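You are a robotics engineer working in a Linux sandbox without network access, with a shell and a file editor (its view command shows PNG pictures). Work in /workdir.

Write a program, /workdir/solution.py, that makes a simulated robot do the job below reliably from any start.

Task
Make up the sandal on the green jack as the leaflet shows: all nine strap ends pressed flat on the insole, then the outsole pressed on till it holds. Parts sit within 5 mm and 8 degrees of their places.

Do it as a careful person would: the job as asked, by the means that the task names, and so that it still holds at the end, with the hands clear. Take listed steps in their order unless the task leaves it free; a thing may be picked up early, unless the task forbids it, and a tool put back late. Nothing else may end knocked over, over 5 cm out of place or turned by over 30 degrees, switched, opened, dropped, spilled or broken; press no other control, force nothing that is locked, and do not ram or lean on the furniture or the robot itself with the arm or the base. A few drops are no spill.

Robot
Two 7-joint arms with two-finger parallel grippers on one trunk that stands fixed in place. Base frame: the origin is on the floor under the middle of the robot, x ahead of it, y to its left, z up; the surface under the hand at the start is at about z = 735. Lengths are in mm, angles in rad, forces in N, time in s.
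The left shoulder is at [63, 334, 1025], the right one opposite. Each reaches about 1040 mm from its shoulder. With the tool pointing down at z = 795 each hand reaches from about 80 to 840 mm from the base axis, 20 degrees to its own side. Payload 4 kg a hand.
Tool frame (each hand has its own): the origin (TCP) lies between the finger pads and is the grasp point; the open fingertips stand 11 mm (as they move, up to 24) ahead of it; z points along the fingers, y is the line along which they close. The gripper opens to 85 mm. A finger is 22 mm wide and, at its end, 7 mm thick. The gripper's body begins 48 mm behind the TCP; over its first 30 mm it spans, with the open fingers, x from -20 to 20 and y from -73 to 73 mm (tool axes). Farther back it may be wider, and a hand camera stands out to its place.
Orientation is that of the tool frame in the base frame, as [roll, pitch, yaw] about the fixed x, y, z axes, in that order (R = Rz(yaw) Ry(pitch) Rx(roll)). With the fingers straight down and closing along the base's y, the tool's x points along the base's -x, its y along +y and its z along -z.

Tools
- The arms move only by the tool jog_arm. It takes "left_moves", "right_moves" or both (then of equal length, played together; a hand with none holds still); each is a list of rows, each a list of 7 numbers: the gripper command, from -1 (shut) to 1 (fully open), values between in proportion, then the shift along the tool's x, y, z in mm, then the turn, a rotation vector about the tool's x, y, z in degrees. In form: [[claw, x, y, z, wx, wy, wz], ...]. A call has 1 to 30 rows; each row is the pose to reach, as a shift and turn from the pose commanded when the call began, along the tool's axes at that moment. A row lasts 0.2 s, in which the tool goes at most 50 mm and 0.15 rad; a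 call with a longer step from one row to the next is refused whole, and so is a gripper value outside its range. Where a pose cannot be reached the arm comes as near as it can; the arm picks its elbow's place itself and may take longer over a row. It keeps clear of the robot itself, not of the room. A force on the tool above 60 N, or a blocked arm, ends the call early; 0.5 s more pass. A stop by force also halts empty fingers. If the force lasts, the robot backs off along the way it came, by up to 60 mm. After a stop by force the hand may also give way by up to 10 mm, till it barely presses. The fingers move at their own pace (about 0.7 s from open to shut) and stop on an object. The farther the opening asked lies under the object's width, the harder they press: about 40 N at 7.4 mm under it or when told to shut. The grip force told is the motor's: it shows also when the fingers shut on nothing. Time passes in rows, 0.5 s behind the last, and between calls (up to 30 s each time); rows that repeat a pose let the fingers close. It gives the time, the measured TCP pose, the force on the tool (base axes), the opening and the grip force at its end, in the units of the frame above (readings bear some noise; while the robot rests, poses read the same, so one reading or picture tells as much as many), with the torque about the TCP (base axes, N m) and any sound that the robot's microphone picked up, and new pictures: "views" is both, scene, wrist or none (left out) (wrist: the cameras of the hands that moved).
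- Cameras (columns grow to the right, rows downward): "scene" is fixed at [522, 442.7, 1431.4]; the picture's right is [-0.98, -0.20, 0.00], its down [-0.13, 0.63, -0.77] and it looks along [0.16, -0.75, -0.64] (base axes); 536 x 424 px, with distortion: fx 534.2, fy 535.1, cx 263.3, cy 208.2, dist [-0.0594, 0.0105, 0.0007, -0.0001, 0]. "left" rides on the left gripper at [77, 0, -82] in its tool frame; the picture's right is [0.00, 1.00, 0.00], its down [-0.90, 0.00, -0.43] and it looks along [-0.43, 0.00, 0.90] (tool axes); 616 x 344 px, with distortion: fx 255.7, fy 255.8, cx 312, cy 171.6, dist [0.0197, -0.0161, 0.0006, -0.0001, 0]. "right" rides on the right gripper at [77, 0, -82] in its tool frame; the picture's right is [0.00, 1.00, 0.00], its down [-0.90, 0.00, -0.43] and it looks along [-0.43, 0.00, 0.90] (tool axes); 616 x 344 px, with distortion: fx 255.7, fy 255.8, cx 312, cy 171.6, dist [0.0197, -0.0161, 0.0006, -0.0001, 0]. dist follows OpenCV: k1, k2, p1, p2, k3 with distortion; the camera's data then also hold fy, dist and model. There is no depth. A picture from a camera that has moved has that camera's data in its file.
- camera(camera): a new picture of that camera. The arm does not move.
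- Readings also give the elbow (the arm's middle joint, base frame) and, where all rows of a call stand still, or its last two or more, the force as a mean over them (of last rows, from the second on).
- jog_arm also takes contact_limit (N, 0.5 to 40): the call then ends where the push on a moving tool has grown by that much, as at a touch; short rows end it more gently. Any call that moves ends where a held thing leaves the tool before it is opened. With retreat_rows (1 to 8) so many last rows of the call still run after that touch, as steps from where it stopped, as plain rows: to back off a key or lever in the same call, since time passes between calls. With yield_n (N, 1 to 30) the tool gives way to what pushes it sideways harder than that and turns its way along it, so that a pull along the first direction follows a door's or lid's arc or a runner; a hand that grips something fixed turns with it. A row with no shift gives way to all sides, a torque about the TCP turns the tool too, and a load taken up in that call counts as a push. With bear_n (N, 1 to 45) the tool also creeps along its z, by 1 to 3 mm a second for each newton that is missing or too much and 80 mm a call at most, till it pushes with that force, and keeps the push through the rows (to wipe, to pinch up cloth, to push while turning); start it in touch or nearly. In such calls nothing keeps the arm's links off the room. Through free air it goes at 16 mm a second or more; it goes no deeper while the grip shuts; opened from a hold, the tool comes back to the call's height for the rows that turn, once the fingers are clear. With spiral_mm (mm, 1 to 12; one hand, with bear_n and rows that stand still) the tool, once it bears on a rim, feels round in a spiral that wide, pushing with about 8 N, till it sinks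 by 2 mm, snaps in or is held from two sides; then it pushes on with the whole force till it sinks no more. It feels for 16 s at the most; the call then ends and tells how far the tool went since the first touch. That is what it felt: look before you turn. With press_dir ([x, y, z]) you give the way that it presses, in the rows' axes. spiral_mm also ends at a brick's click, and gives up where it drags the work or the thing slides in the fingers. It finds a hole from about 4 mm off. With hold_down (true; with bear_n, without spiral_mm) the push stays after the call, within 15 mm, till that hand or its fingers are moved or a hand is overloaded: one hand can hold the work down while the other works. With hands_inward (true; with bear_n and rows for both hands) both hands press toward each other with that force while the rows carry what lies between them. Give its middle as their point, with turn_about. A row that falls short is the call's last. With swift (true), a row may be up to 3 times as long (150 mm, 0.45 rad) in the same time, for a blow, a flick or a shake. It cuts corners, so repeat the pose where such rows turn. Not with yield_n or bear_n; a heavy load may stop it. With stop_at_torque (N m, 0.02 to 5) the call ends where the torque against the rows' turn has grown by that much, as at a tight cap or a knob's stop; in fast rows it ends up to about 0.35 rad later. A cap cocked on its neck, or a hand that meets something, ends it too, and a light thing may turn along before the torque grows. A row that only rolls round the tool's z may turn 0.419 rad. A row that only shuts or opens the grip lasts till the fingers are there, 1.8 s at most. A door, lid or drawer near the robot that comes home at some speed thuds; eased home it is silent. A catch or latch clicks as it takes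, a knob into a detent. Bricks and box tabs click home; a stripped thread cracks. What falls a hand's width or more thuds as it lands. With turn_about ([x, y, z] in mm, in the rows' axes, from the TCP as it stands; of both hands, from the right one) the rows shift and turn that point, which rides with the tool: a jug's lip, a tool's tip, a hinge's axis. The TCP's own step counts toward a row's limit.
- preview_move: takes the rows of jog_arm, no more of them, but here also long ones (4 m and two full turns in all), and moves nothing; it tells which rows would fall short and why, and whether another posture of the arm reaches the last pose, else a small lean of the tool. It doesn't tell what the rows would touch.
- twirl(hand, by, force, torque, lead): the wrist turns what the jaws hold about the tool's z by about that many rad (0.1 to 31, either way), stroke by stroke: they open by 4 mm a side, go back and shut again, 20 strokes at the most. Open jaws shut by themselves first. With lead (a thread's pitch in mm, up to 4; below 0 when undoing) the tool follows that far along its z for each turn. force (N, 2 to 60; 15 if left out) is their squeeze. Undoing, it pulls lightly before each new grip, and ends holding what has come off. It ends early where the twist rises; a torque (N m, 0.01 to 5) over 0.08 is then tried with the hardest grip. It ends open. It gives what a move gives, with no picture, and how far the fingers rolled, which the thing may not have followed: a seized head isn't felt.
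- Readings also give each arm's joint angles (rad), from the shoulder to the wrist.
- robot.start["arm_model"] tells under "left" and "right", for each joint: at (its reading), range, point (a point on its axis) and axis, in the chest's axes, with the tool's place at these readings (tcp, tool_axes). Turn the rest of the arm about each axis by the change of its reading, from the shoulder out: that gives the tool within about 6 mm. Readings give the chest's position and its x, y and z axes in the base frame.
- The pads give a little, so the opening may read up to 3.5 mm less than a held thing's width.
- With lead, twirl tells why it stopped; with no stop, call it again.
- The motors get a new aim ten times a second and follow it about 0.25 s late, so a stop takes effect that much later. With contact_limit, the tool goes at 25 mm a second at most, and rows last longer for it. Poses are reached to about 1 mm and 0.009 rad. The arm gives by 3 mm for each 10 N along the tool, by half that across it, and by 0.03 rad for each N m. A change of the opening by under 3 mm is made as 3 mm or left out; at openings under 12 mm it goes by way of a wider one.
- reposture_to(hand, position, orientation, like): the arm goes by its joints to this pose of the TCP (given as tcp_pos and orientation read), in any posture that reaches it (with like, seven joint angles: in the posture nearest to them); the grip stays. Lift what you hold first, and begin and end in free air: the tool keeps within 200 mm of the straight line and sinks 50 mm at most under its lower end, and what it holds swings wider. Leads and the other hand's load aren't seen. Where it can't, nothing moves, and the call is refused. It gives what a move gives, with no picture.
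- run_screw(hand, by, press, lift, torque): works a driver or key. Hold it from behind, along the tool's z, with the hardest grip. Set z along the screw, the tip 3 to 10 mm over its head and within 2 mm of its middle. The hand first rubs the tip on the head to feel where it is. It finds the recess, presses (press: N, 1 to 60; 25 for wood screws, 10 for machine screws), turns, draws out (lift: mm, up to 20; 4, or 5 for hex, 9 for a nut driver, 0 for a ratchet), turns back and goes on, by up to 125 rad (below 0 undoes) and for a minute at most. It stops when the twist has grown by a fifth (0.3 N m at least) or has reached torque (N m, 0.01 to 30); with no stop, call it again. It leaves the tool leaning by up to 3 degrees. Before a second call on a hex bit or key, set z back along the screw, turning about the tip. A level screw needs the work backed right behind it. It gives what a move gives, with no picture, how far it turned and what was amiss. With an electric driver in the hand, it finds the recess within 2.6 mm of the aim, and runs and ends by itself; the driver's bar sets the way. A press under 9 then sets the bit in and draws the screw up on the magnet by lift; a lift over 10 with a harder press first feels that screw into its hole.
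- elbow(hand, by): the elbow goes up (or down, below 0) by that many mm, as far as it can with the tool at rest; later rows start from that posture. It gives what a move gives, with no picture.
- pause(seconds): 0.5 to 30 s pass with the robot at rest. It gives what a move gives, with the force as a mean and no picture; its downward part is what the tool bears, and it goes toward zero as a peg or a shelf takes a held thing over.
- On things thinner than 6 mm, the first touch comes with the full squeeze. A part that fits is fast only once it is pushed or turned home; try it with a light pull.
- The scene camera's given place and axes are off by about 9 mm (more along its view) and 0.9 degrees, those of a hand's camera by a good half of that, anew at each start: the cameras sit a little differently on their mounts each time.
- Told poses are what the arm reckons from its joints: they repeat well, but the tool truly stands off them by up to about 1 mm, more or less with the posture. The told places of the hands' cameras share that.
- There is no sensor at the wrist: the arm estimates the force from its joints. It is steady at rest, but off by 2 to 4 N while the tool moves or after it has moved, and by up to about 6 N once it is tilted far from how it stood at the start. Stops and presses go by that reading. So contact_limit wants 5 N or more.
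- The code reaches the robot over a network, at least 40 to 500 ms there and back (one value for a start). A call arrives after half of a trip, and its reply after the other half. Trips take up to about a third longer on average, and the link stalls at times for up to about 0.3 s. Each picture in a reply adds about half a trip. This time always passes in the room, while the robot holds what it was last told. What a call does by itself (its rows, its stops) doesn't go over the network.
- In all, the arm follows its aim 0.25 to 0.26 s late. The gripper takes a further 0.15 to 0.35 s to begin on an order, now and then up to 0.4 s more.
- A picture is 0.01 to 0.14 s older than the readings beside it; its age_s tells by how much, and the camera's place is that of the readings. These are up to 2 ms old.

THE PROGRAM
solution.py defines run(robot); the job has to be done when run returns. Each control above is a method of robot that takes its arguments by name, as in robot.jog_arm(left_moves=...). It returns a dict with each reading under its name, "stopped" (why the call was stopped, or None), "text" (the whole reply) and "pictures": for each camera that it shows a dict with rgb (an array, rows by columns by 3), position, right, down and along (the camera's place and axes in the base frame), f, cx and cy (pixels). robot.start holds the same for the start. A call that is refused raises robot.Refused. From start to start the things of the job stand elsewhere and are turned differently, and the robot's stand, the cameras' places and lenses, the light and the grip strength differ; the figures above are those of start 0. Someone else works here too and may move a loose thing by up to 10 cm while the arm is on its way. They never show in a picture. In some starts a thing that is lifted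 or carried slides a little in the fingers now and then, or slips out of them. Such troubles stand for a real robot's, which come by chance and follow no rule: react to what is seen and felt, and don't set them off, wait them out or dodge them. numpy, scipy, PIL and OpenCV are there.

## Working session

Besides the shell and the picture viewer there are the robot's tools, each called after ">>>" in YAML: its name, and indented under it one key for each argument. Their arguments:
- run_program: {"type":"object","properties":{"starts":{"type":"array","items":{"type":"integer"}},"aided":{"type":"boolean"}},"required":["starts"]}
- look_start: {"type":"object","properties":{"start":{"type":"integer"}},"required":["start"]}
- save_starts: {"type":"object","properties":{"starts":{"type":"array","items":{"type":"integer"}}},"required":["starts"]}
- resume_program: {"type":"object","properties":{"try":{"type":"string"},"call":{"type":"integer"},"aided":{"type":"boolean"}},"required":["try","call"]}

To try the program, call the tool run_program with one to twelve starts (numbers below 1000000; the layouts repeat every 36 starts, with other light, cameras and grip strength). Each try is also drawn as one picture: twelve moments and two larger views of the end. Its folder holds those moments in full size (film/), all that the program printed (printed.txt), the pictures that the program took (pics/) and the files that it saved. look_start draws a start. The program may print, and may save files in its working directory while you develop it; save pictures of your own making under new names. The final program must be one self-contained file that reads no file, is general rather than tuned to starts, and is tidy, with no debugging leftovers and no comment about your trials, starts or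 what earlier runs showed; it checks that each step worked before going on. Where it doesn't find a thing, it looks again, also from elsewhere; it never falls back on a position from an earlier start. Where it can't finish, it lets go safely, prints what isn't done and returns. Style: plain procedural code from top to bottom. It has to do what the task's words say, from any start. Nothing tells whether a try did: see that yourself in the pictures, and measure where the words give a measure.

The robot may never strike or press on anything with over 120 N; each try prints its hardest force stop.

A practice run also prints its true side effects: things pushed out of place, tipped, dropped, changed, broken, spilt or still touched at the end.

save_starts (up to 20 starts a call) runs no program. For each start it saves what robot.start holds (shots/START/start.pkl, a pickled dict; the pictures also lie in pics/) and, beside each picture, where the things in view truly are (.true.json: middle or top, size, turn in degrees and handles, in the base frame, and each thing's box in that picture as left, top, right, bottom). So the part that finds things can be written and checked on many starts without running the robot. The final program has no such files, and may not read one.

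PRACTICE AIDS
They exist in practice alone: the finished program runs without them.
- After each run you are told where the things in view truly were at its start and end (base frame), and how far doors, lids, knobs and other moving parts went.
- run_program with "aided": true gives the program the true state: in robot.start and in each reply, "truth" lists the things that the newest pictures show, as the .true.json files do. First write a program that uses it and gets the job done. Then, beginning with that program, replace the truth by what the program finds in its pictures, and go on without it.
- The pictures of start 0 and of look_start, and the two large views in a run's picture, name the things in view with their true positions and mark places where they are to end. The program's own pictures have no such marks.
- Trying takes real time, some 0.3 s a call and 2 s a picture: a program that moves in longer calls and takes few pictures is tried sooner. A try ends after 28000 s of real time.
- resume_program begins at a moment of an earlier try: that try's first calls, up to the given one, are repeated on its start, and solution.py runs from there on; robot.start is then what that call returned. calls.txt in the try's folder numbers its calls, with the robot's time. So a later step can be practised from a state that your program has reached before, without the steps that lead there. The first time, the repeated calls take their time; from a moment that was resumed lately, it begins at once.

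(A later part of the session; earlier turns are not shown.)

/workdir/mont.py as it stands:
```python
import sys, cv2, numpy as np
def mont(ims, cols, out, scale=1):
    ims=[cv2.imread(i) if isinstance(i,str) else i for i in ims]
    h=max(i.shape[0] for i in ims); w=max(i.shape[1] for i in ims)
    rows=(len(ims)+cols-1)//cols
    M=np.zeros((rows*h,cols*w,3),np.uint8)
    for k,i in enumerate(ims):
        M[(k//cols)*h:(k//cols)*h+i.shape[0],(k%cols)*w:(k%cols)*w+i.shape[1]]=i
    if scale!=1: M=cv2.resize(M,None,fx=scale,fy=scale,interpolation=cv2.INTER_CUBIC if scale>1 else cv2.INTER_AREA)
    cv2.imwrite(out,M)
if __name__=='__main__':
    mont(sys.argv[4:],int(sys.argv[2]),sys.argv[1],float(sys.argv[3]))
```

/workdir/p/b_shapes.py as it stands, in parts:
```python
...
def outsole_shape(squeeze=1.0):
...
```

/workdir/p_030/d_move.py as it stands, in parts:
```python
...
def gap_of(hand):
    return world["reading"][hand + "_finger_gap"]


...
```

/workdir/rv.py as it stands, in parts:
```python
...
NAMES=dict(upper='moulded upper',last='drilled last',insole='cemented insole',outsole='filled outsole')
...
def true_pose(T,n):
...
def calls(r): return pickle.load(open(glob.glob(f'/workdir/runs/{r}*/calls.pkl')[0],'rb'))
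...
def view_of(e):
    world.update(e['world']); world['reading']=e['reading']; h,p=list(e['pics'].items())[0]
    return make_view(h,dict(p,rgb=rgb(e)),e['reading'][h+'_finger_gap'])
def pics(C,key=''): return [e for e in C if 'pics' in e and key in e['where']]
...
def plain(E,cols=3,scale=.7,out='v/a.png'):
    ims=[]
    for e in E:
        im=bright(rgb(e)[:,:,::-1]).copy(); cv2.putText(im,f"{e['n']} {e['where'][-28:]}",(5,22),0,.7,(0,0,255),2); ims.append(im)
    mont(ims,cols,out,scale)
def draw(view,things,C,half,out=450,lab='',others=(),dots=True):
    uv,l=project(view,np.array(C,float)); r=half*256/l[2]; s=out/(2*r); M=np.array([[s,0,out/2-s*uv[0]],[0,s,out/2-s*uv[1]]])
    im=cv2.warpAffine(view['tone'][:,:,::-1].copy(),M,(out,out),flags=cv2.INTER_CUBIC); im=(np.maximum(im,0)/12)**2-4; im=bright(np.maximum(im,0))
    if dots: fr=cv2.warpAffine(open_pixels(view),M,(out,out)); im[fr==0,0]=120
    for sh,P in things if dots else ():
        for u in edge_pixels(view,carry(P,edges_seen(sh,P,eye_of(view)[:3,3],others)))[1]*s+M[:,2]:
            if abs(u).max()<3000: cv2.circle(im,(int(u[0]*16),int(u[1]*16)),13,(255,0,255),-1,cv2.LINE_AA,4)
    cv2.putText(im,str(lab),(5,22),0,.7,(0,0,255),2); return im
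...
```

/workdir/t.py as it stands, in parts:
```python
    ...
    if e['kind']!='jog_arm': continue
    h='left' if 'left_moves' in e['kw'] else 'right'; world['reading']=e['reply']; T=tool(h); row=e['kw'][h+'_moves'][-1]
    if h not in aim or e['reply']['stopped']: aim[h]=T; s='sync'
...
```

```bash
cd /workdir && export OMP_NUM_THREADS=1 OPENBLAS_NUM_THREADS=1; cat > cl.py <<'E'
exec(open("rv.py").read())
import re
C=calls(sys.argv[1]); a,b=int(sys.argv[2]),int(sys.argv[3]); N=sys.argv[4:]
for e in C:
    if a<=e['n']<=b:
        if e['kind']=='jog_arm':
            h='left' if 'left_moves' in e['kw'] else 'right'; r=e['reply']; m=e['kw'][h+'_moves']
            s=f"{e['n']} {r['time']:.1f} {e['where'][-14:]} {h[0]} {np.array(r[h+'_tcp_pos'])} {np.degrees(r[h+'_orientation']).round()} F{np.array(r[h+'_force'])} gap {r[h+'_finger_gap']}/{(m[-1][0]+1)*42.5:.0f} {r[h+'_grasp_force']}N n{len(m)} {(r['stopped'] or '')[11:52]} {r.get('sound') or ''}"
        else: s=f"{e['n']} pic "+' '.join(f"{n} {e['truth'][NAMES[n]]['centre']} yaw {e['truth'][NAMES[n]]['yaw']} tilt {e['truth'][NAMES[n]]['tilt']}" for n in N if NAMES[n] in e.get('truth',{}))
        print(re.sub(r'\s+',' ',s))
E
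python cl.py 033_start24 230 236 outsole; python cl.py 033_start24 263 268 outsole; python cl.py 033_start26 249 255 outsole;  python cl.py 033_start23 151 157 insole; python cl.py 033_start23 306 314 outsole; python cl.py 033_start25 89 99 last;  python cl.py 033_start25 116 123 last
python - <<'E'
exec(open("rv.py").read())
C=calls('033_start25'); plain([e for e in pics(C) if e['n'] in (89,96,99,112,125,127)],3,.8)
E
```

```text
230 387.5 ng/grip/settle l [756.6 -13.1 789.6] [-177. -20. -80.] F[-1. -1.8 -1.9] gap 77.1/77 0.2N n3 
231 389.7 ace/bring/grip l [757.2 -13.4 759.3] [-177. -20. -80.] F[-1.7 -1.9 -0.1] gap 77.1/77 0.1N n8 
232 392.4 ace/bring/grip l [758.3 -13.1 759.5] [-177. -20. -80.] F[-1.8 -1.8 0.1] gap 51.7/48 3.6N n6 
233 393.8 lace/bring/lay l [757.6 -13. 789.9] [-177. -20. -80.] F[-1.9 -0.9 -1.2] gap 58.0/48 0.1N n4 row 4 (left hand): the held thing left th 
234 395.4 bring/put_back l [757.6 -13. 789.8] [-177. -20. -80.] F[-1.9 -1. -1.4] gap 48.0/48 0.1N n5 
235 397.5 ut_back/let_go l [757.6 -13. 789.9] [-177. -20. -80.] F[-1.9 -1. -1.4] gap 74.1/74 0.0N n5 
236 398.9 ut_back/let_go l [755.1 -13.7 834.7] [-177. -20. -80.] F[-1.4 -1. -1.1] gap 74.1/74 0.0N n4 
263 450.5 ng/grip/settle r [687.6 1.3 787.8] [-180. 10. -84.] F[-0.5 -1. -1.1] gap 74.3/74 0.1N n3 
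264 452.7 ace/bring/grip r [687.9 0.9 757.6] [180. 10. -85.] F[ 1.5 -1.8 0.1] gap 74.3/74 0.0N n8 
265 455.3 ace/bring/grip r [688.8 1. 757.7] [-180. 10. -85.] F[-0.3 -1. -0.1] gap 47.2/48 19.9N n6 
266 456.2 lace/bring/lay r [688.5 1. 777.2] [-180. 10. -85.] F[-0.5 -0.5 -3.1] gap 48.0/48 0.0N n4 row 3 (right hand): the held thing left t 
267 457.8 bring/put_back r [688.5 1. 777.1] [-180. 10. -85.] F[-0.3 -0.6 -3.4] gap 48.0/48 0.2N n5 
268 459.7 ut_back/let_go r [688.5 1. 777.2] [-180. 10. -85.] F[-0.3 -0.5 -3.4] gap 74.1/74 0.0N n5 
249 502.9 ace/bring/grip l [724.7 94.3 757. ] [-180. -10. -69.] F[-0.3 -0.2 0.7] gap 74.3/74 0.1N n8 
250 505.5 ace/bring/grip l [725. 94.3 759. ] [-180. -10. -69.] F[-0.5 0.5 3.2] gap 50.0/48 4.8N n6 
251 507.2 lace/bring/lay l [724.8 94.4 786.9] [-180. -10. -69.] F[0.2 1.2 0.3] gap 49.6/48 4.5N n4 
252 508.8 ing/lay/travel l [724.5 94.1 910.5] [-180. -10. -69.] F[ 0. 0.4 -1.5] gap 49.6/48 3.5N n4 
253 510.2 ing/lay/travel l [703.8 67.6 911.6] [180. -8. -56.] F[0.2 0.9 0.2] gap 48.0/48 0.0N n15 row 3 (left hand): the held thing left th 
254 512.0 bring/put_back l [703.9 67.6 911.6] [180. -8. -56.] F[ 0.5 0.1 -0.1] gap 48.0/48 0.0N n5 
255 514.3 ut_back/let_go l [703.9 67.6 911.6] [180. -8. -56.] F[0.4 0.2 0. ] gap 74.1/74 0.1N n5 
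151 283.4 ace/bring/grip r [ 392.8 -225.4 754.3] [-180. 0. -1.] F[-0.2 0.6 0.6] gap 60.3/60 0.0N n8 
152 285.6 ace/bring/grip r [ 393.1 -225.6 756.9] [180. -0. -1.] F[-2.4 -0.4 8.2] gap 43.5/0 43.5N n6 
153 286.9 lace/bring/lay r [ 392.6 -225.4 784.9] [180. -0. -1.] F[ 0. -0.5 -0.4] gap 43.5/0 43.3N n4 
154 288.3 ing/lay/travel r [ 392.4 -226.5 907.7] [180. -0. -1.] F[-0.5 0.8 -0.8] gap 43.5/0 43.2N n4 
155 289.6 ing/lay/travel r [ 512.9 -187.6 907.6] [-178. 1. 7.] F[-0.3 -0.2 1. ] gap 19.5/0 1.8N n11 row 5 (right hand): the held thing left t 
156 291.2 bring/put_back r [ 513. -187.5 907.6] [-178. 1. 7.] F[-0.3 -0.1 1.1] gap 0.0/0 35.2N n5 
157 293.5 ut_back/let_go r [ 513. -187.4 907.6] [-178. 1. 7.] F[-0.3 -0.1 1.1] gap 60.9/60 0.0N n5 
306 pic outsole [665.0, -146.0, 894.0] yaw 9.0 tilt 1
307 521.1 ing/lay/settle l [ 639.3 -151.6 910.9] [-180. -29. 9.] F[ 0.5 0.1 -2. ] gap 50.1/48 5.2N n2 
308 522.1 ing/lay/settle l [ 640.7 -151.7 909.5] [-179. -28. 9.] F[ 0.8 0.5 -2.5] gap 50.1/48 4.6N n2 
309 523.1 ing/lay/settle l [ 640.2 -150.7 910.7] [-179. -29. 8.] F[ 0.8 0.3 -2.7] gap 50.1/48 5.2N n2 
310 524.7 lace/bring/lay l [ 640. -152.1 886.1] [-180. -29. 9.] F[ 0.3 1.3 -2.5] gap 58.5/48 38.3N n5 
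311 526.9 lace/bring/lay l [ 639.7 -151.5 876.7] [-180. -29. 9.] F[0.7 1.3 1.7] gap 57.6/48 43.4N n6 
312 529.9 /bring/lay/rub l [ 640. -152.1 876.7] [-179. -29. 9.] F[-0.9 1.6 3.3] gap 57.6/48 42.8N n12 
313 532.3 ing/lay/let_go l [ 639.9 -152.1 876.7] [-179. -29. 9.] F[ 0. 1.4 -1.8] gap 74.1/74 0.1N n5 
314 533.6 ing/lay/let_go l [ 640.4 -150.7 918.5] [-180. -29. 9.] F[ 1. 0.8 -2.3] gap 74.1/74 0.1N n4 
89 pic last [550.0, -285.0, 786.0] yaw 14.0 tilt 0
90 209.9 ng/grip/settle r [ 501. -297.7 849.3] [180. -11. 14.] F[ 0.7 0.7 -1.6] gap 64.3/64 0.0N n3 
91 212.1 ace/bring/grip r [ 501.3 -297.7 820.1] [180. -11. 13.] F[ 0.4 0. -0.4] gap 64.3/64 0.0N n7 
92 214.7 ace/bring/grip r [ 501.5 -297.7 820.5] [180. -11. 13.] F[0. 0.2 2. ] gap 45.6/0 37.6N n6 
93 217.0 lace/bring/lay r [ 501.7 -298.3 849.6] [180. -10. 13.] F[ 1.2 1.2 -3.4] gap 41.5/0 36.3N n4 
94 218.4 ing/lay/travel r [ 501.3 -298.1 952.1] [180. -10. 13.] F[ 0.5 0.6 -2.2] gap 41.5/0 36.7N n3 
95 221.0 ing/lay/travel r [ 550.6 -163.5 951.4] [-180. -10. -1.] F[-0.2 1.3 -2.7] gap 41.5/0 36.3N n9 
96 pic last [596.0, -162.0, 890.0] yaw 1.0 tilt 30
97 224.5 lace/bring/lay r [ 530.2 -162.9 917.5] [180. -40. -2.] F[-2. 0.2 8. ] gap 41.5/0 36.6N n4 
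98 225.8 lace/bring/lay r [ 530.7 -162.8 917.7] [-180. -40. -3.] F[ 0.9 0.1 -0.8] gap 41.5/0 36.3N n5 row 2 (right hand): the force on the tool 
99 pic last [600.0, -164.0, 885.0] yaw -1.0 tilt 2
116 280.1 lace/bring/lay r [ 533.4 -170. 942.7] [-180. -39. -1.] F[ 0.7 0. -4.8] gap 41.1/0 35.5N n4 
117 281.9 bring/put_back r [ 532.9 -170.3 942.7] [-180. -39. -1.] F[ 0.8 0.5 -4.2] gap 41.1/0 35.7N n5 
118 282.9 ut_back/travel r [ 532.4 -170.1 949.6] [-180. -39. -1.] F[-0.1 1. -5.4] gap 41.1/0 34.9N n1 
119 287.1 ut_back/travel r [ 482.1 -302.6 849.2] [180. -37. 13.] F[ 1.3 0.9 -2.1] gap 41.1/0 34.4N n11 
120 289.5 bring/put_back r [ 482.8 -303. 835.3] [-180. -38. 13.] F[ 2.8 3.5 -0.7] gap 41.1/0 34.9N n14 row 8 (right hand): the force on the tool 
121 291.8 ut_back/let_go r [ 482.4 -302.3 835.2] [180. -37. 13.] F[ 1.5 1.4 -1.4] gap 63.9/64 0.0N n5 
122 293.3 ut_back/let_go r [ 481.8 -302.4 880.5] [180. -37. 13.] F[ 1.7 -0.2 -1.3] gap 63.9/64 0.1N n4 
123 294.3 ws/look/travel r [ 482.1 -302.6 905.1] [180. -37. 13.] F[ 0.5 0.1 -3.5] gap 63.9/64 0.0N n1 
```

View /workdir/v/a.png

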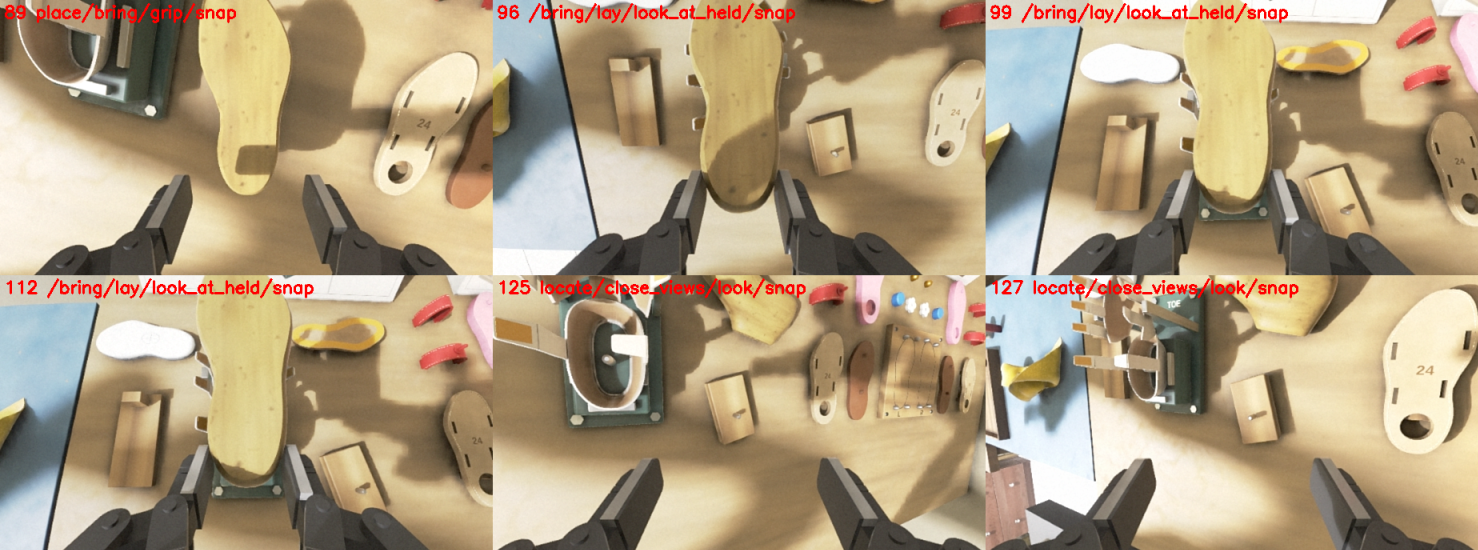

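```bash
cd /workdir && export OMP_NUM_THREADS=1 OPENBLAS_NUM_THREADS=1; python - <<'E'
exec(open("rv.py").read())
ims=[]
for r,ns in (('031_start34',(238,262,552)),('030_start13',None),('033_start23',(306,)),('033_start24',(287,))):
    C=calls(r)
    E=[e for e in pics(C,'look_at_held') if (e['n'] in ns if ns else 'bond' in e['where'])]
    for e in (E if ns else E[1:2]):
        v=view_of(e); h=v['hand']; T=true_pose(e['truth'],'outsole'); sh=outsole_shape(min(1,gap_of(h)/60))
        ims.append(draw(v,[(sh,T)],T[:3,3],95,520,f"{r} {e['n']} {gap_of(h)}"))
mont(ims,3,'v/a.png',.9)
E
```

```text
(no output)
```

View /workdir/v/a.png

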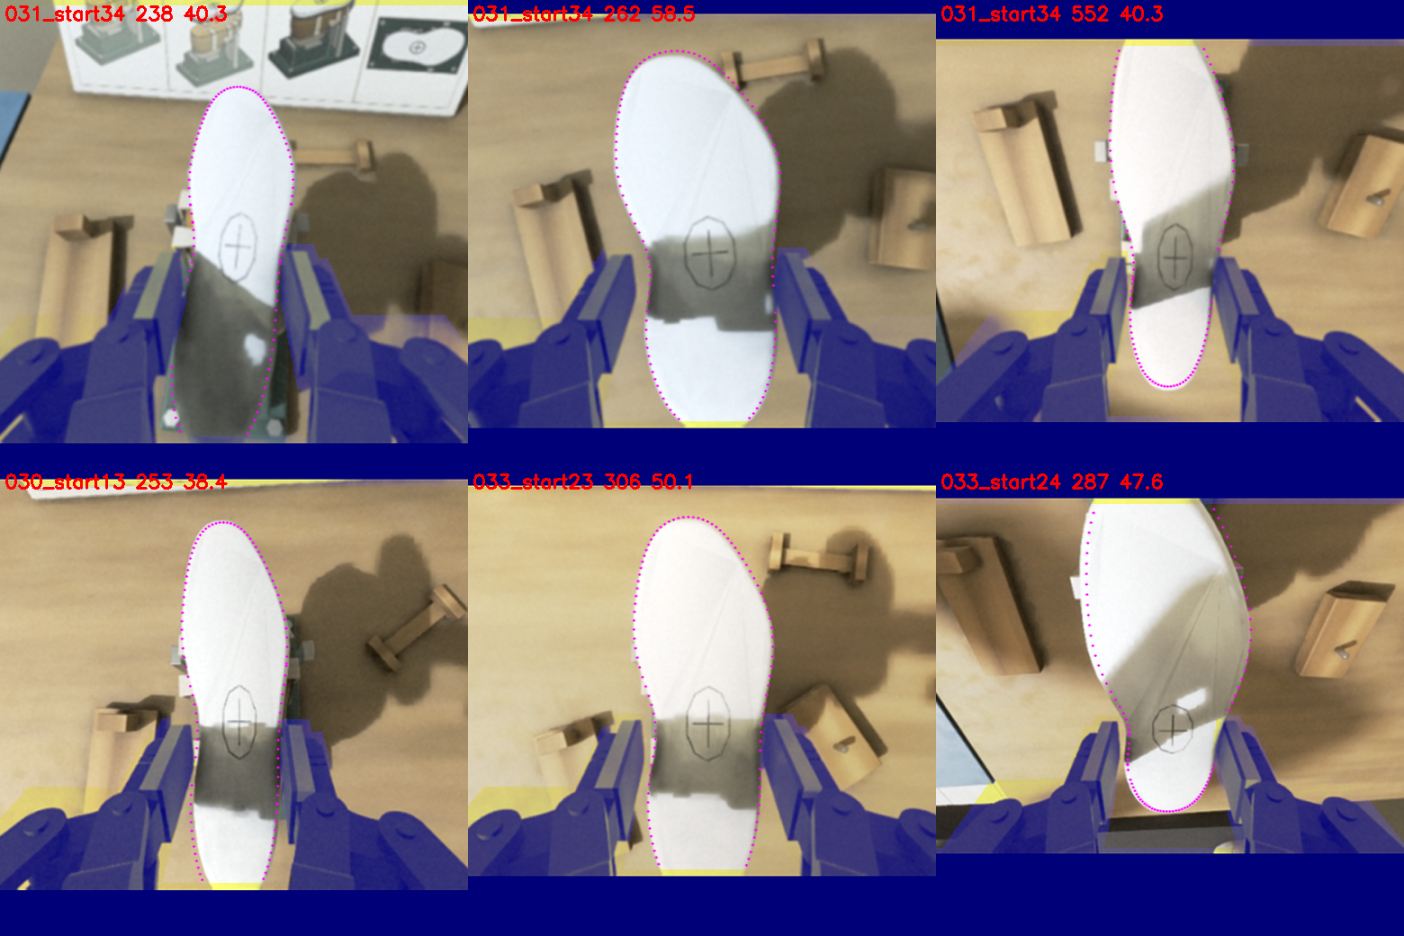

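```bash
cd /workdir && wc -l p/*.py && cat p/a_head.py p/d_move.py p/e_plan.py
```

```text
   69 p/a_head.py
  224 p/b_shapes.py
  314 p/c_see.py
  175 p/d_move.py
  120 p/e_plan.py
  133 p/f_find.py
  202 p/g_place.py
  126 p/h_press.py
   45 p/i_run.py
 1408 total
"""Lasts a sandal on the jack: upper, last, insole, nine strap ends, outsole.

Parts are found by matching edge models in the hand cameras' pictures. Poses are 4 x 4
matrices in mm, angles are in degrees. A part's own frame lies at its middle, with x
toward the toe and z toward the sole.
"""
from itertools import product

import cv2
import numpy as np
from numpy.linalg import inv, norm
from scipy.interpolate import CubicSpline, PchipInterpolator
from scipy.ndimage import distance_transform_edt
from scipy.spatial.transform import Rotation

TABLE = 735.0
HANDS = ("left", "right")
world = {}  # the robot, its last reading, and what has been seen so far


# ---------------------------------------------------------------------------- geometry

def frame(position=(0, 0, 0), angles=(0, 0, 0)):
    pose = np.eye(4)
    pose[:3, :3] = Rotation.from_euler("xyz", angles, degrees=True).as_matrix()
    pose[:3, 3] = position
    return pose


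def twist(shift, turn):
    pose = frame(shift)
    pose[:3, :3] = Rotation.from_rotvec(turn, degrees=True).as_matrix()
    return pose


def turn_of(pose):
    return Rotation.from_matrix(pose[..., :3, :3]).as_rotvec(degrees=True)


def pointing_down(position, yaw):
    return frame(position, (0, 180, yaw))


def raised(pose, height):
    return frame((0, 0, height)) @ pose


def backed(pose, distance):
    return pose @ frame((0, 0, -distance))


def apart(a, b):
    """Distance and angle between two poses."""
    return norm(a[:3, 3] - b[:3, 3]), norm(turn_of(inv(a) @ b))


def carry(pose, points):
    """Moves points; a direction in columns 3 to 5 is turned with them."""
    points = np.asarray(points, float)
    moved = points[..., :3] @ pose[:3, :3].T + pose[:3, 3]
    if points.shape[-1] == 3:
        return moved
    return np.concatenate([moved, points[..., 3:] @ pose[:3, :3].T], -1)


def unit(v):
    return v / (norm(v, axis=-1, keepdims=True) + 1e-9)


# ------------------------------------------------------------------------------ moving

WRIST, ARM_REACH = 309.0, 715.0  # from the wrist to the TCP, and from the shoulder to the wrist
CLEAR = TABLE + 150  # all that moves above this height passes over the work
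PARKED = {"left": pointing_down((340, 510, 1030), 180), "right": pointing_down((340, -510, 1030), 180)}


def tool(hand):
    return frame(world["reading"][hand + "_tcp_pos"], np.degrees(world["reading"][hand + "_orientation"]))


def gap_of(hand):
    return world["reading"][hand + "_finger_gap"]


def shoulder(hand):
    return np.add(world["arm"][hand]["point"][1], world["chest"])


def arm_chain(hand, angles):
    """For each set of joint angles the tool's pose, and a point and the direction of each axis."""
    model = world["arm"][hand]
    turn, shift, points, axes = np.tile(np.eye(3), (len(angles), 1, 1)), world["chest"], [], []
    for point, axis, change in zip(model["point"], unit(np.array(model["axis"])), (angles - model["at"]).T):
        points.append(turn @ point + shift)
        axes.append(turn @ axis)
        turn = turn @ Rotation.from_rotvec(np.outer(change, axis)).as_matrix()
        shift = points[-1] - turn @ point
    poses = np.tile(np.eye(4), (len(angles), 1, 1))
    poses[:, :3, 3] = turn @ model["tcp"] + shift
    poses[:, :3, :3] = turn @ Rotation.from_matrix(np.transpose(model["tool_axes"])).as_matrix()
    return poses, np.stack(points, 1), np.stack(axes, 1)


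def wrist_offset(hand, poses):
    return poses[..., :3, 3] - WRIST * poses[..., :3, 2] - shoulder(hand)


def solve_arm(hand, poses):
    """Joint angles for each pose, with the elbow up, and by how much they miss it."""
    poses, model = np.reshape(poses, (-1, 4, 4)), world["arm"][hand]
    low, high = np.array(model["range"])[:6].T
    wrist = wrist_offset(hand, poses)
    angles = np.tile([0, 0.6, 0, 1.4, 0, 1.0, 0], (len(poses), 1))
    angles[:, 0] = np.arctan2(wrist[:, 1], wrist[:, 0]) * model["axis"][0][2]
    reached, _, axes = arm_chain(hand, angles)
    roll = Rotation.from_matrix((inv(reached) @ poses)[:, :3, :3]).as_quat()
    angles[:, 6] = 2 * np.arctan2(roll[:, 2], roll[:, 3]) * np.sign((axes[:, 6] * reached[:, :3, 2]).sum(1))
    for damping, easing in [(400, 0.15)] * 35 + [(25, 0)] * 15:
        reached, points, axes = arm_chain(hand, angles)
        miss = np.c_[poses[:, :3, 3] - reached[:, :3, 3], 300 * np.radians(turn_of(poses @ inv(reached)))]
        columns = np.concatenate([np.cross(axes, reached[:, None, :3, 3] - points), 300 * axes], 2)
        jacobian = columns.transpose(0, 2, 1)
        ease = -easing * (angles * [0, 0, 1, 0, 0.3, 0, 0])[..., None]
        step = ease + columns @ np.linalg.solve(jacobian @ columns + damping * np.eye(6), miss[..., None] - jacobian @ ease)
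        angles += step[..., 0] * np.minimum(1, 0.3 / (abs(step).max(1) + 1e-9))
        angles[:, :6] = np.clip(angles[:, :6], low + [0.1, 0.1, 0.1, 0.2, 0.1, 0.1], high - 0.1)
    angles[:, 6] = (angles[:, 6] + np.pi) % (2 * np.pi) - np.pi
    return angles, norm(miss, axis=1)


def strain(hand, poses):
    """How awkward each pose is for the arm: 0 at ease, infinite out of reach."""
    poses = np.array(poses)
    stretch = norm(wrist_offset(hand, poses), axis=-1)
    near, cost = stretch < ARM_REACH + 12, np.full(stretch.shape, np.inf)
    if near.any():
        angles, miss = solve_arm(hand, poses[near])
        across = -np.sign(shoulder(hand)[1]) * poses[near][:, 1, 3]
        over = np.c_[(stretch[near] - ARM_REACH + 15) / 15, (abs(angles[:, 5:]) - (1.75, 2.4)) / 0.15, (across - 240) / 50]
        cost[near] = np.where(miss < 1, np.square(np.maximum(over, 0)).sum(1), np.inf)
    return cost


def hand_hull(gap):
    wrist = [circle(0, 0, z, 39, 30)[:, :3] for z in range(-98, -300, -8)]
    return np.vstack([box_hull(box, 6) for box in finger_boxes(gap)] + [box_hull(box, 9) for box in HAND_BOXES] + wrist)


def burden(hand):
    """Points of the hand and of what it holds, in the tool frame."""
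    hull = hand_hull(gap_of(hand))
    if hand not in world["held"]:
        return hull
    name, hold = world["held"][hand]
    return np.vstack([hull, carry(hold, world["shapes"][name]["hull"])])


def aloft(hand, pose, hull):
    """The pose raised till the hull is clear of the work, and drawn in till the arm reaches it."""
    pose = raised(pose, max(0, CLEAR - carry(pose, hull)[:, 2].min()))
    wrist = wrist_offset(hand, pose)
    excess = norm(wrist[:2]) - np.sqrt(max(ARM_REACH ** 2 - wrist[2] ** 2, 0))
    return frame((*(-unit(wrist[:2]) * max(0, excess)), 0)) @ pose


def between(a, b, step):
    turn = turn_of(inv(a) @ b)
    n = int(max(norm(b[:3, 3] - a[:3, 3]) / step, norm(turn) / 7.5)) + 1
    return [frame((b[:3, 3] - a[:3, 3]) * k / n) @ a @ twist((0, 0, 0), turn * k / n) for k in range(1, n + 1)]


def move(hand, *way, step=40, gap=None, hold=0, **options):
    """Goes straight through the poses, at most step mm a row, and stays for hold rows.
    Tells whether it got through without a stop."""
    if gap is not None:
        world["grip"][hand] = float(np.clip(gap / 42.5 - 1, -1, 1))
    origin = tool(hand)
    way = [origin, *(way or [origin])]
    path = [pose for a, b in zip(way, way[1:]) for pose in between(a, b, step)] + [way[-1]] * hold
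    for first in range(0, len(path), 30):
        steps = inv(origin) @ np.array(path[first:first + 30])
        rows = np.c_[np.full(len(steps), world["grip"][hand]), steps[:, :3, 3], turn_of(steps)]
        world["reading"] = world["robot"].jog_arm(**{hand + "_moves": rows.tolist()}, **options)
        if world["reading"]["stopped"]:
            return False
        origin = origin @ steps[-1]
    return True


def settle(hand, goal, **options):
    """Takes out what is left between the tool and the goal. Tells whether it is there."""
    for _ in range(3):
        distance, angle = apart(tool(hand), goal)
        if distance < 0.6 and angle < 0.4 or distance > 40 or not move(hand, goal, step=10, hold=1, **options):
            break
    distance, angle = apart(tool(hand), goal)
    return distance < 2.5 and angle < 2


def travel(hand, goal, gap=None):
    """Goes up, across above the work and down to the goal, turning as the joints would.
    Tells whether it got through without a stop."""
    hull, here = burden(hand), tool(hand)
    first, last = aloft(hand, here, hull), aloft(hand, goal, hull)
    begin, end = np.array(world["reading"][hand + "_joint angles"]), solve_arm(hand, goal)[0][0]
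    shares = np.linspace(0, 1, 2 + int(max(abs(end - begin).max() / 0.3, apart(first, last)[0] / 110)))[1:-1, None]
    way = arm_chain(hand, begin + shares * (end - begin))[0] if len(shares) else np.zeros((0, 4, 4))
    way[:, :3, 3] = first[:3, 3] + shares * (last[:3, 3] - first[:3, 3])
    if apart(here, first)[0] > 2 and not move(hand, first):
        return False
    down = [goal] if apart(last, goal)[0] > 0.1 else []
    return move(hand, *[aloft(hand, pose, hull) for pose in way], last, *down, gap=gap, hold=3)


def park(hand):
    if apart(tool(hand), PARKED[hand])[0] > 30 and not travel(hand, PARKED[hand]):
        raise RuntimeError(f"the {hand} arm was stopped on its way aside")


def other(hand):
    return HANDS[hand == "left"]


def leaning(hand, pose, point, angle):
    """The pose leant about a point toward the hand's shoulder."""
    axis = unit(np.cross((0, 0, 1), shoulder(hand) - point))
    return twist(point, axis * angle) @ frame(-np.array(point)) @ pose


def snap(hand):
    return make_view(hand, world["robot"].camera(camera=hand)["pictures"][hand], gap_of(hand))


def look(hand, target, distance, angles=(0, 0, 0)):
    """A view of the target with the open hand: from above, or swung round it by the angles."""
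    aim = frame(target, angles) @ frame((0, 0, distance), (0, -8, 180)) @ frame(angles=(180, 0, 90))
    hull = hand_hull(85)
    poses = [leaning(hand, aim @ inv(world["mount"][hand]), target, angle) for angle in range(0, 46, 5)]
    poses = [aloft(hand, pose, hull) for pose in poses]
    if not travel(hand, poses[(strain(hand, poses) + np.arange(len(poses))).argmin()], gap=85):
        raise RuntimeError(f"the {hand} arm was stopped on its way to look")
    return snap(hand)


# ---------------------------------------------------------------------------- planning
# A grasp tells the tool's pose in a part's frame as it is taken, and as it is held once the
# pads have turned the part straight; also the opening on the way in, and how awkward it is.
# A plan is a grasp with the hand that makes it and the seat that the part goes to.

SOLES = ("insole", "outsole")
ORDER = ("upper", "last", *SOLES)
SEATS = {"upper": frame((6.9, -2.0, 84.4)), "last": frame((5.8, 0, 81.5)),
         "insole": frame((5.8, 0, 115.2)), "outsole": frame((5.8, 0, 125.5))}  # on the jack
PIN, LEAFLET = (-25, 0, 0), 218  # the jack's pin, and how far behind the jack the leaflet leans back
# Width between the pads, and the openings on the way in, to let go, and to hold (the foam only lightly).
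JAWS = {"upper": (14.2, 25, 25, 0), "last": (45.9, 64, 56, 0), "insole": (43.5, 60, 54, 0), "outsole": (52, 74, 74, 48)}


def flattened(pose):
    return frame((*pose[:2, 3], 0), (0, 0, np.degrees(np.arctan2(pose[1, 0], pose[0, 0]))))


def seat_of(name):
    """Where a part belongs. The insole turns with the upper about the pin. The outsole goes
    where the insole is, with the filler on its underside midway between the heel straps."""
    jack = world["poses"]["jack"]
    if name == "insole":
        yaw = np.clip(turn_of(inv(jack) @ world["poses"]["upper"])[2], -4, 4)
        return jack @ frame(PIN, (0, 0, yaw)) @ inv(frame(PIN)) @ SEATS[name]
    if name == "outsole":
        seat = raised(flattened(world["poses"]["insole"]), (jack @ SEATS[name])[2, 3])
        straps = carry(inv(seat) @ world["poses"]["upper"], [strap_axes(strap)[0] for strap in STRAPS[7:]])
        return seat @ frame((0, np.clip(straps[:, 1].mean(), -2, 2), 0))
    return jack @ SEATS[name]


def side_grasp(x, y, z, width, angles, flip):
    """The tool across a part's width, with the point (x, y, z) midway between the pads' lowest corners."""
    roll, pitch, yaw = angles
    pose = frame(angles=(roll, 0, yaw)) @ frame(angles=(0, pitch, 0)) @ pointing_down((0, 0, 0), 180 + flip)
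    pad = carry(pose, box_fill(-11, 11, -0.7, 0.7, fingertip(width) - 12, fingertip(width) + 0.7))
    low = pad[pad[:, 2] < pad[:, 2].min() + 6]
    return frame((x - low[:, 0].mean(), y - low[:, 1].mean(), z - low[:, 2].min())) @ pose


def grasps(name):
    width, opening = JAWS[name][:2]
    if name == "upper":  # by the two edges of a heel strap
        for (strap, side), tilt, flip in product(zip(STRAPS[7:], (-1, 1)), range(0, 81, 10), (0, 180)):
            pose = frame((*strap[:2], 18), (-tilt * side, 0, 0)) @ pointing_down((0, 0, 17), 90 * side + flip)
            yield dict(taken=pose, held=pose, opening=opening, cost=abs(tilt - 30) / 20 + flip / 120)
        return
    rolls = [0] if name == "last" else range(-6, 7, 3)
    yaws = {"last": [0], "insole": range(-30, 31, 6), "outsole": range(-18, 19, 6)}[name]
    for roll, pitch, yaw, flip in product(rolls, range(-50, 41, 10), yaws, (0, 180)):
        askew, straight = abs(yaw) > 6, np.clip(yaw, -6, 6)
        x, y, z = {"last": (-48, -1.5, 13 - 0.08 * abs(pitch)),
                   "insole": (-48 + 4 * askew, -1.3, -3.2 - 0.38 * abs(roll) - 0.04 * abs(pitch) - 2.5 * askew),
                   "outsole": (-22, -0.6 - 0.25 * straight, -5.5 + 0.35 * abs(roll))}[name]
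        taken = side_grasp(x + 0.45 * abs(yaw - straight), y, z, width, (roll, pitch, yaw), flip)
        held = side_grasp(x, y, z, width, (roll, pitch, straight), flip)
        yield dict(taken=taken, held=held, opening=min(85, opening + 0.45 * abs(yaw)),
                   cost=(roll / 3) ** 2 + ((pitch + 10) / 25) ** 2 + (yaw / 11) ** 2 + flip / 120)


def drawn_off(pose, distance):
    """The tool's pose drawn off what is between its jaws, as nearly upward as the jaws allow."""
    return frame(distance * unit((0, 0, 1) - pose[2, 1] * pose[:3, 1])) @ pose


def clearance(points, things):
    least = ROOM
    for shape, pose in things:
        cells = (carry(inv(pose), points) + 0.5 - shape["corner"]).astype(int)
        least = min(least, shape["distance"].ravel()[np.ravel_multi_index(cells.T, shape["grid"].shape, mode="clip")].min())
    return least


def things_but(*names):
    """The jack and the parts that have been seen, as (shape, pose)."""
    return [(world["shapes"][name], pose) for name, pose in world["poses"].items() if name not in names]


def risk(name, place, grasp, opening):
    """How near the hand comes to other things as it takes or leaves a part at a place."""
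    hull = hand_hull(opening)
    points = np.vstack([carry(drawn_off(place @ grasp, back), hull) for back in (0, 12, 25, 45)])
    room = min(clearance(points, things_but(name)), 2 + clearance(points, [(world["shapes"][name], place)]))
    if room < 2.5 or points[:, 2].min() < TABLE - 1:
        return np.inf
    beyond = (carry(inv(world["poses"]["jack"]), points) @ (1, 0, -0.3)).max() - LEAFLET
    return (max(0, 7 - room) / 2.5) ** 2 + max(0, beyond / 5) ** 2


def easiest(plans):
    return min(plans, key=lambda plan: plan["cost"])


def plan_for(name, seat, favoured=None):
    """The plan that brings a part from where it is to a seat with most ease; without a hand
    where there is none. Grasps like those that have failed count as harder."""
    pose, ways, options = world["poses"][name], world["grasps"][name], []
    taken, held = [np.array([way[key] for way in ways]) for key in ("taken", "held")]
    costs = np.array([way["cost"] for way in ways])
    for failed in world["failed"][name]:
        costs += 3 * np.exp(-norm(turn_of(inv(failed) @ taken), axis=1) / 20)
    stations = np.stack([pose @ taken, raised(pose, 45) @ taken, seat @ held, raised(seat, 60) @ held], 1)
    for hand in HANDS:
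        options += [(cost - 2 * (hand == favoured), hand, k) for k, cost in enumerate(costs + strain(hand, stations).max(1))]
    best = dict(cost=np.inf, hand=None)
    for cost, hand, k in sorted(options):
        if cost >= best["cost"]:
            break
        cost += risk(name, pose, taken[k], ways[k]["opening"])
        if cost < best["cost"]:
            cost += risk(name, seat, held[k], JAWS[name][2])
        best = easiest([best, dict(ways[k], cost=cost, hand=hand, seat=seat)])
    return best


def hand_for(name):
    return plan_for(name, world["poses"]["jack"] @ SEATS[name])["hand"] or HANDS[int(world["poses"][name][1, 3] < -50)]
```

```bash
cd /workdir && cat p/g_place.py p/i_run.py
```

```text
# ---------------------------------------------------------------------------- placing

# How far a part may be off its seat: sideways, in height, and in angle. The outsole draws the insole along.
FITS = {"upper": (3.0, 2.5, 4.0), "last": (2.5, 2.0, 3.5), "insole": (1.5, 2.5, 3.0), "outsole": (4.2, 3.5, 5.0)}
# How freely one picture may correct the way a part sits in the hand.
IN_HAND = {"upper": FREE, "last": (8, 1, 1, 0.3, 2, 1), "insole": (8, 1, 1, 1, 2, 2), "outsole": (8, 2, 0.5, 0.1, 2, 3)}
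DETOUR = 7  # how awkward it counts to lay a sole down on the way


def seated(name, allowance):
    error = inv(seat_of(name)) @ world["poses"][name]
    return all(np.array([norm(error[:2, 3]), abs(error[2, 3]), norm(turn_of(error))]) < np.multiply(FITS[name], allowance))


def let_go(hand, opening):
    world["held"].pop(hand, None)
    move(hand, gap=opening, hold=4)
    move(hand, drawn_off(tool(hand), 45), step=12)


def holding(hand):
    return gap_of(hand) > 0.5 * JAWS[world["held"][hand][0]][0] and world["reading"][hand + "_grasp_force"] > 2


def grip(name, grasp, views):
    """Shuts the hand on a part, if it is still seen in its place. Tells whether it is held."""
    hand, shape, pose = grasp["hand"], world["shapes"][name], world["poses"][name]
    park(other(hand))
    if not travel(hand, drawn_off(pose @ grasp["taken"], 45), gap=grasp["opening"]):
        return False
    view = snap(hand)
    pose = refine(shape, pose, views + [view], (3, 3, 2, 2, 2, 3), FINE, things_but(name))
    if agreement(shape, pose, [view], things_but(name)) < 0.55 * SURE[name]:
        return False
    goal = grounded(name, pose) @ grasp["taken"]
    settle(hand, drawn_off(goal, 30))
    for _ in range(2):
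        if move(hand, goal, step=5, hold=1, contact_limit=7):
            break
    if apart(tool(hand), goal)[0] < 4:
        if not move(hand, gap=JAWS[name][3], hold=5):
            move(hand, hold=3)
        world["held"][hand] = name, inv(grasp["held"]) @ grasp["taken"] @ inv(tool(hand)) @ pose
        if holding(hand) and gap_of(hand) < JAWS[name][0] + (12 if name == "outsole" else 5):
            return True
    let_go(hand, grasp["opening"])
    return False


def slips(shape, pose, view, others):
    """The poses that suit the view best, of those into which a held part may have slid or swung."""
    pads, across, up = carry(view["tool"], (0, 0, 15)), view["tool"][:3, 1], pose[:3, 2]
    sinks = (0, 5, 10) if np.ptp(shape["hull"][:, 2]) > 30 else [0]
    edges = edges_seen(shape, pose, eye_of(view)[:3, 3], others)
    edges, field, found = edges[::1 + len(edges) // 150], edge_field(view["tone"], 2.5), []
    for along, sink, swing, yaw in product(range(-15, 16, 3), sinks, range(-28, 29, 4), range(-21, 22, 3)):
        shift = along * np.cross(across, up) - sink * up
        guess = twist(pads + shift, swing * across + yaw * up) @ frame(-pads) @ pose
        _, pixels, normals = edge_pixels(view, carry(guess, edges))
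        if len(pixels):
            score = (sample(field, pixels) * doubled(normals)).sum() / (len(pixels) + 30)
            found.append((score * (1 - norm((along, sink, swing, yaw)) / 150), guess))
    return [guess for _, guess in sorted(found, key=lambda match: -match[0])[:12]]


def look_at_held(hand):
    """Measures how the part sits between the fingers. Tells whether it was seen there."""
    name, hold = world["held"][hand]
    if not holding(hand):
        return False
    shape = outsole_shape(min(1, gap_of(hand) / 60)) if name == "outsole" else world["shapes"][name]
    view, others = snap(hand), things_but(name)

    def match(guess):
        pose = refine(shape, guess, [view], IN_HAND[name], (8, 8, 6, 4, 3, 2, 2, 1.5), others)
        return agreement(shape, pose, [view], others), pose

    score, pose = match(tool(hand) @ hold)
    guesses = slips(shape, tool(hand) @ hold, view, others) if score < 1.2 * SURE[name] else []
    score, pose = best_of([(score + 0.05, pose), *map(match, guesses)])
    if score > 0.7 * SURE[name]:
        world["held"][hand] = name, inv(tool(hand)) @ pose
    return score > 0.7 * SURE[name]


def rub(hand, pose):
    """Rubs the held outsole to and fro about a pose, so that its filler sinks between the straps' ends."""
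    touch = raised(pose, tool(hand)[2, 3] - 1 - pose[2, 3])
    move(hand, *[frame(side * unit(pose[:3, 1] * (1, 1, 0))) @ touch for side in (2.5, -2.5, 0)], step=1, hold=1)


def lay(hand, seat):
    """Lifts the held part, sets it down on a seat and lets go. Tells whether it got there."""
    name = world["held"][hand][0]

    def over(height):
        return raised(seat, height) @ inv(world["held"][hand][1])

    if not (move(hand, raised(tool(hand), 30), step=8) and travel(hand, aloft(hand, over(35), burden(hand)))
            and look_at_held(hand)):
        return False
    for attempt in range(3):
        if tool(hand)[2, 3] > over(65)[2, 3]:
            move(hand, over(65), step=25)
        move(hand, over(35), step=10, hold=1, contact_limit=8)
        if not look_at_held(hand):
            return False
        settle(hand, over(32), contact_limit=8)
        move(hand, over(8), step=5, contact_limit=6 + 2 * attempt)
        if apart(tool(hand), over(8))[0] < 3:
            move(hand, over(-4), step=2, contact_limit=5)
        elif name == "last" and attempt:
            move(hand, hold=10, bear_n=10, spiral_mm=4, press_dir=(-tool(hand)[2, :3]).tolist())
        if tool(hand)[2, 3] < over(4.5)[2, 3]:
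            if name == "outsole":
                rub(hand, over(0))
            world["poses"][name] = seat
            let_go(hand, JAWS[name][2])
            return True
        move(hand, raised(tool(hand), 30), step=10)
    return False


def put_back(hand):
    """Sets what the hand still holds down where it was taken from."""
    name, hold = world["held"][hand]
    move(hand, hold=4)
    back = world["poses"][name] @ inv(hold)
    if holding(hand) and travel(hand, raised(back, 30)):
        move(hand, raised(back, -10), step=3, contact_limit=6)
    let_go(hand, JAWS[name][1])


def slide(hand, seat):
    """Slides the held part onto its seat without lifting it, and lets go."""
    name = world["held"][hand][0]
    look_at_held(hand)
    pose = tool(hand) @ world["held"][hand][1]
    goal = pose @ flattened(inv(pose) @ seat) @ inv(world["held"][hand][1])
    move(hand, goal, step=1.5, hold=2, contact_limit=12)
    settle(hand, goal, contact_limit=8)
    world["poses"][name] = tool(hand) @ world["held"][hand][1]
    let_go(hand, JAWS[name][2])


def stopover(name, favoured):
    """The plan that lays a sole on the bare table, to take it anew there."""
    spot = raised(bare_place(world["survey"]), 4 - world["shapes"][name]["hull"][:, 2].min())
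    plan = easiest([plan_for(name, spot @ frame(angles=(0, 0, yaw)), favoured) for yaw in range(0, 360, 60)])
    return dict(plan, cost=plan["cost"] + DETOUR)


def bring(name, plan, views):
    """Carries a plan out, if its hand is the one that has just seen the part."""
    hand = plan["hand"]
    if hand is None:
        raise RuntimeError(f"the {name} lies where no hand can take it")
    if hand != views[0]["hand"]:
        return
    error = inv(plan["seat"]) @ world["poses"][name]
    if not grip(name, plan, views):
        world["failed"][name].append(plan["taken"])
    elif name == "insole" and norm(error[:3, 3]) < 15 and abs(error[2, 3]) < 3 and norm(turn_of(error)[:2]) < 3.5:
        slide(hand, plan["seat"])
    elif not lay(hand, plan["seat"]):
        put_back(hand)


def place(name, hand, allowance=1.0):
    """Brings a part to its seat, and again till it is seen to sit there. Returns the hand that did it."""
    for attempt in range(9):
        views = locate(name, hand)
        hand = views[0]["hand"]
        if seated(name, allowance + attempt / 10):
            if name == "last":
                world["poses"]["upper"] = measure("upper", world["poses"]["upper"], views)[1]
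            return hand
        plan = plan_for(name, seat_of(name), hand)
        if plan["cost"] > DETOUR and name in SOLES:
            plan = easiest([plan, stopover(name, hand)])
        bring(name, plan, views)
        hand = plan["hand"]
    raise RuntimeError(f"the {name} does not sit on its seat")


def free_sole(name):
    """Lays a sole within easy reach first, where the work on the jack would bar the way to it."""
    hand, views = None, None
    for _ in range(5):
        now = world["poses"]
        world["poses"] = dict(now, upper=seat_of("upper"), last=seat_of("last"))
        later = plan_for(name, raised(now["jack"] @ SEATS[name], 20 * (name == "outsole")))
        world["poses"] = now
        plan = later if later["cost"] < DETOUR else easiest([later, stopover(name, hand)])
        if plan is later:
            return
        if views:
            bring(name, plan, views)
        hand = plan["hand"]
        views = locate(name, hand)


# ----------------------------------------------------------------------------- the job

def begin(robot):
    start = robot.start
    world.update(robot=robot, reading=start, arm=start["arm_model"], chest=np.array(start["chest position"]),
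                 grip=dict.fromkeys(HANDS, 1.0), held={}, poses={}, jack={},
                 mount_error=dict.fromkeys(HANDS, np.eye(4)),
                 grasps={name: list(grasps(name)) for name in ORDER}, failed={name: [] for name in ORDER})
    world["mount"] = {hand: inv(tool(hand)) @ camera_pose(start["pictures"][hand]) for hand in HANDS}
    world["shapes"] = dict(jack=jack_shape(), upper=upper_shape(), last=last_shape(), insole=insole_shape(),
                           outsole=outsole_shape())


def clear_off():
    for hand in list(world["held"]):
        put_back(hand)
    for hand in HANDS:
        park(hand)


def run(robot):
    begin(robot)
    to_do = ["upper on the jack", "last on the pin", "insole on the last", "strap ends flat", "outsole pressed on"]
    try:
        find_jack()
        for name in SOLES:
            free_sole(name)
        for name in ("upper", "last", "insole"):
            place(name, hand_for(name))
            to_do.pop(0)
        for _ in range(5):
            hand = fold_ends()
            to_do = to_do[-1:]
            place("insole", hand, 1.6)
            if bond():
                print("The sandal is made up.")
                break
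        else:
            raise RuntimeError("the outsole does not hold")
    except (RuntimeError, robot.Refused) as trouble:
        print(f"Stopped: {trouble}. Not done: {', '.join(to_do)}.")
    try:
        clear_off()
    except (RuntimeError, robot.Refused) as trouble:
        print(f"The hands could not be taken away: {trouble}.")
```

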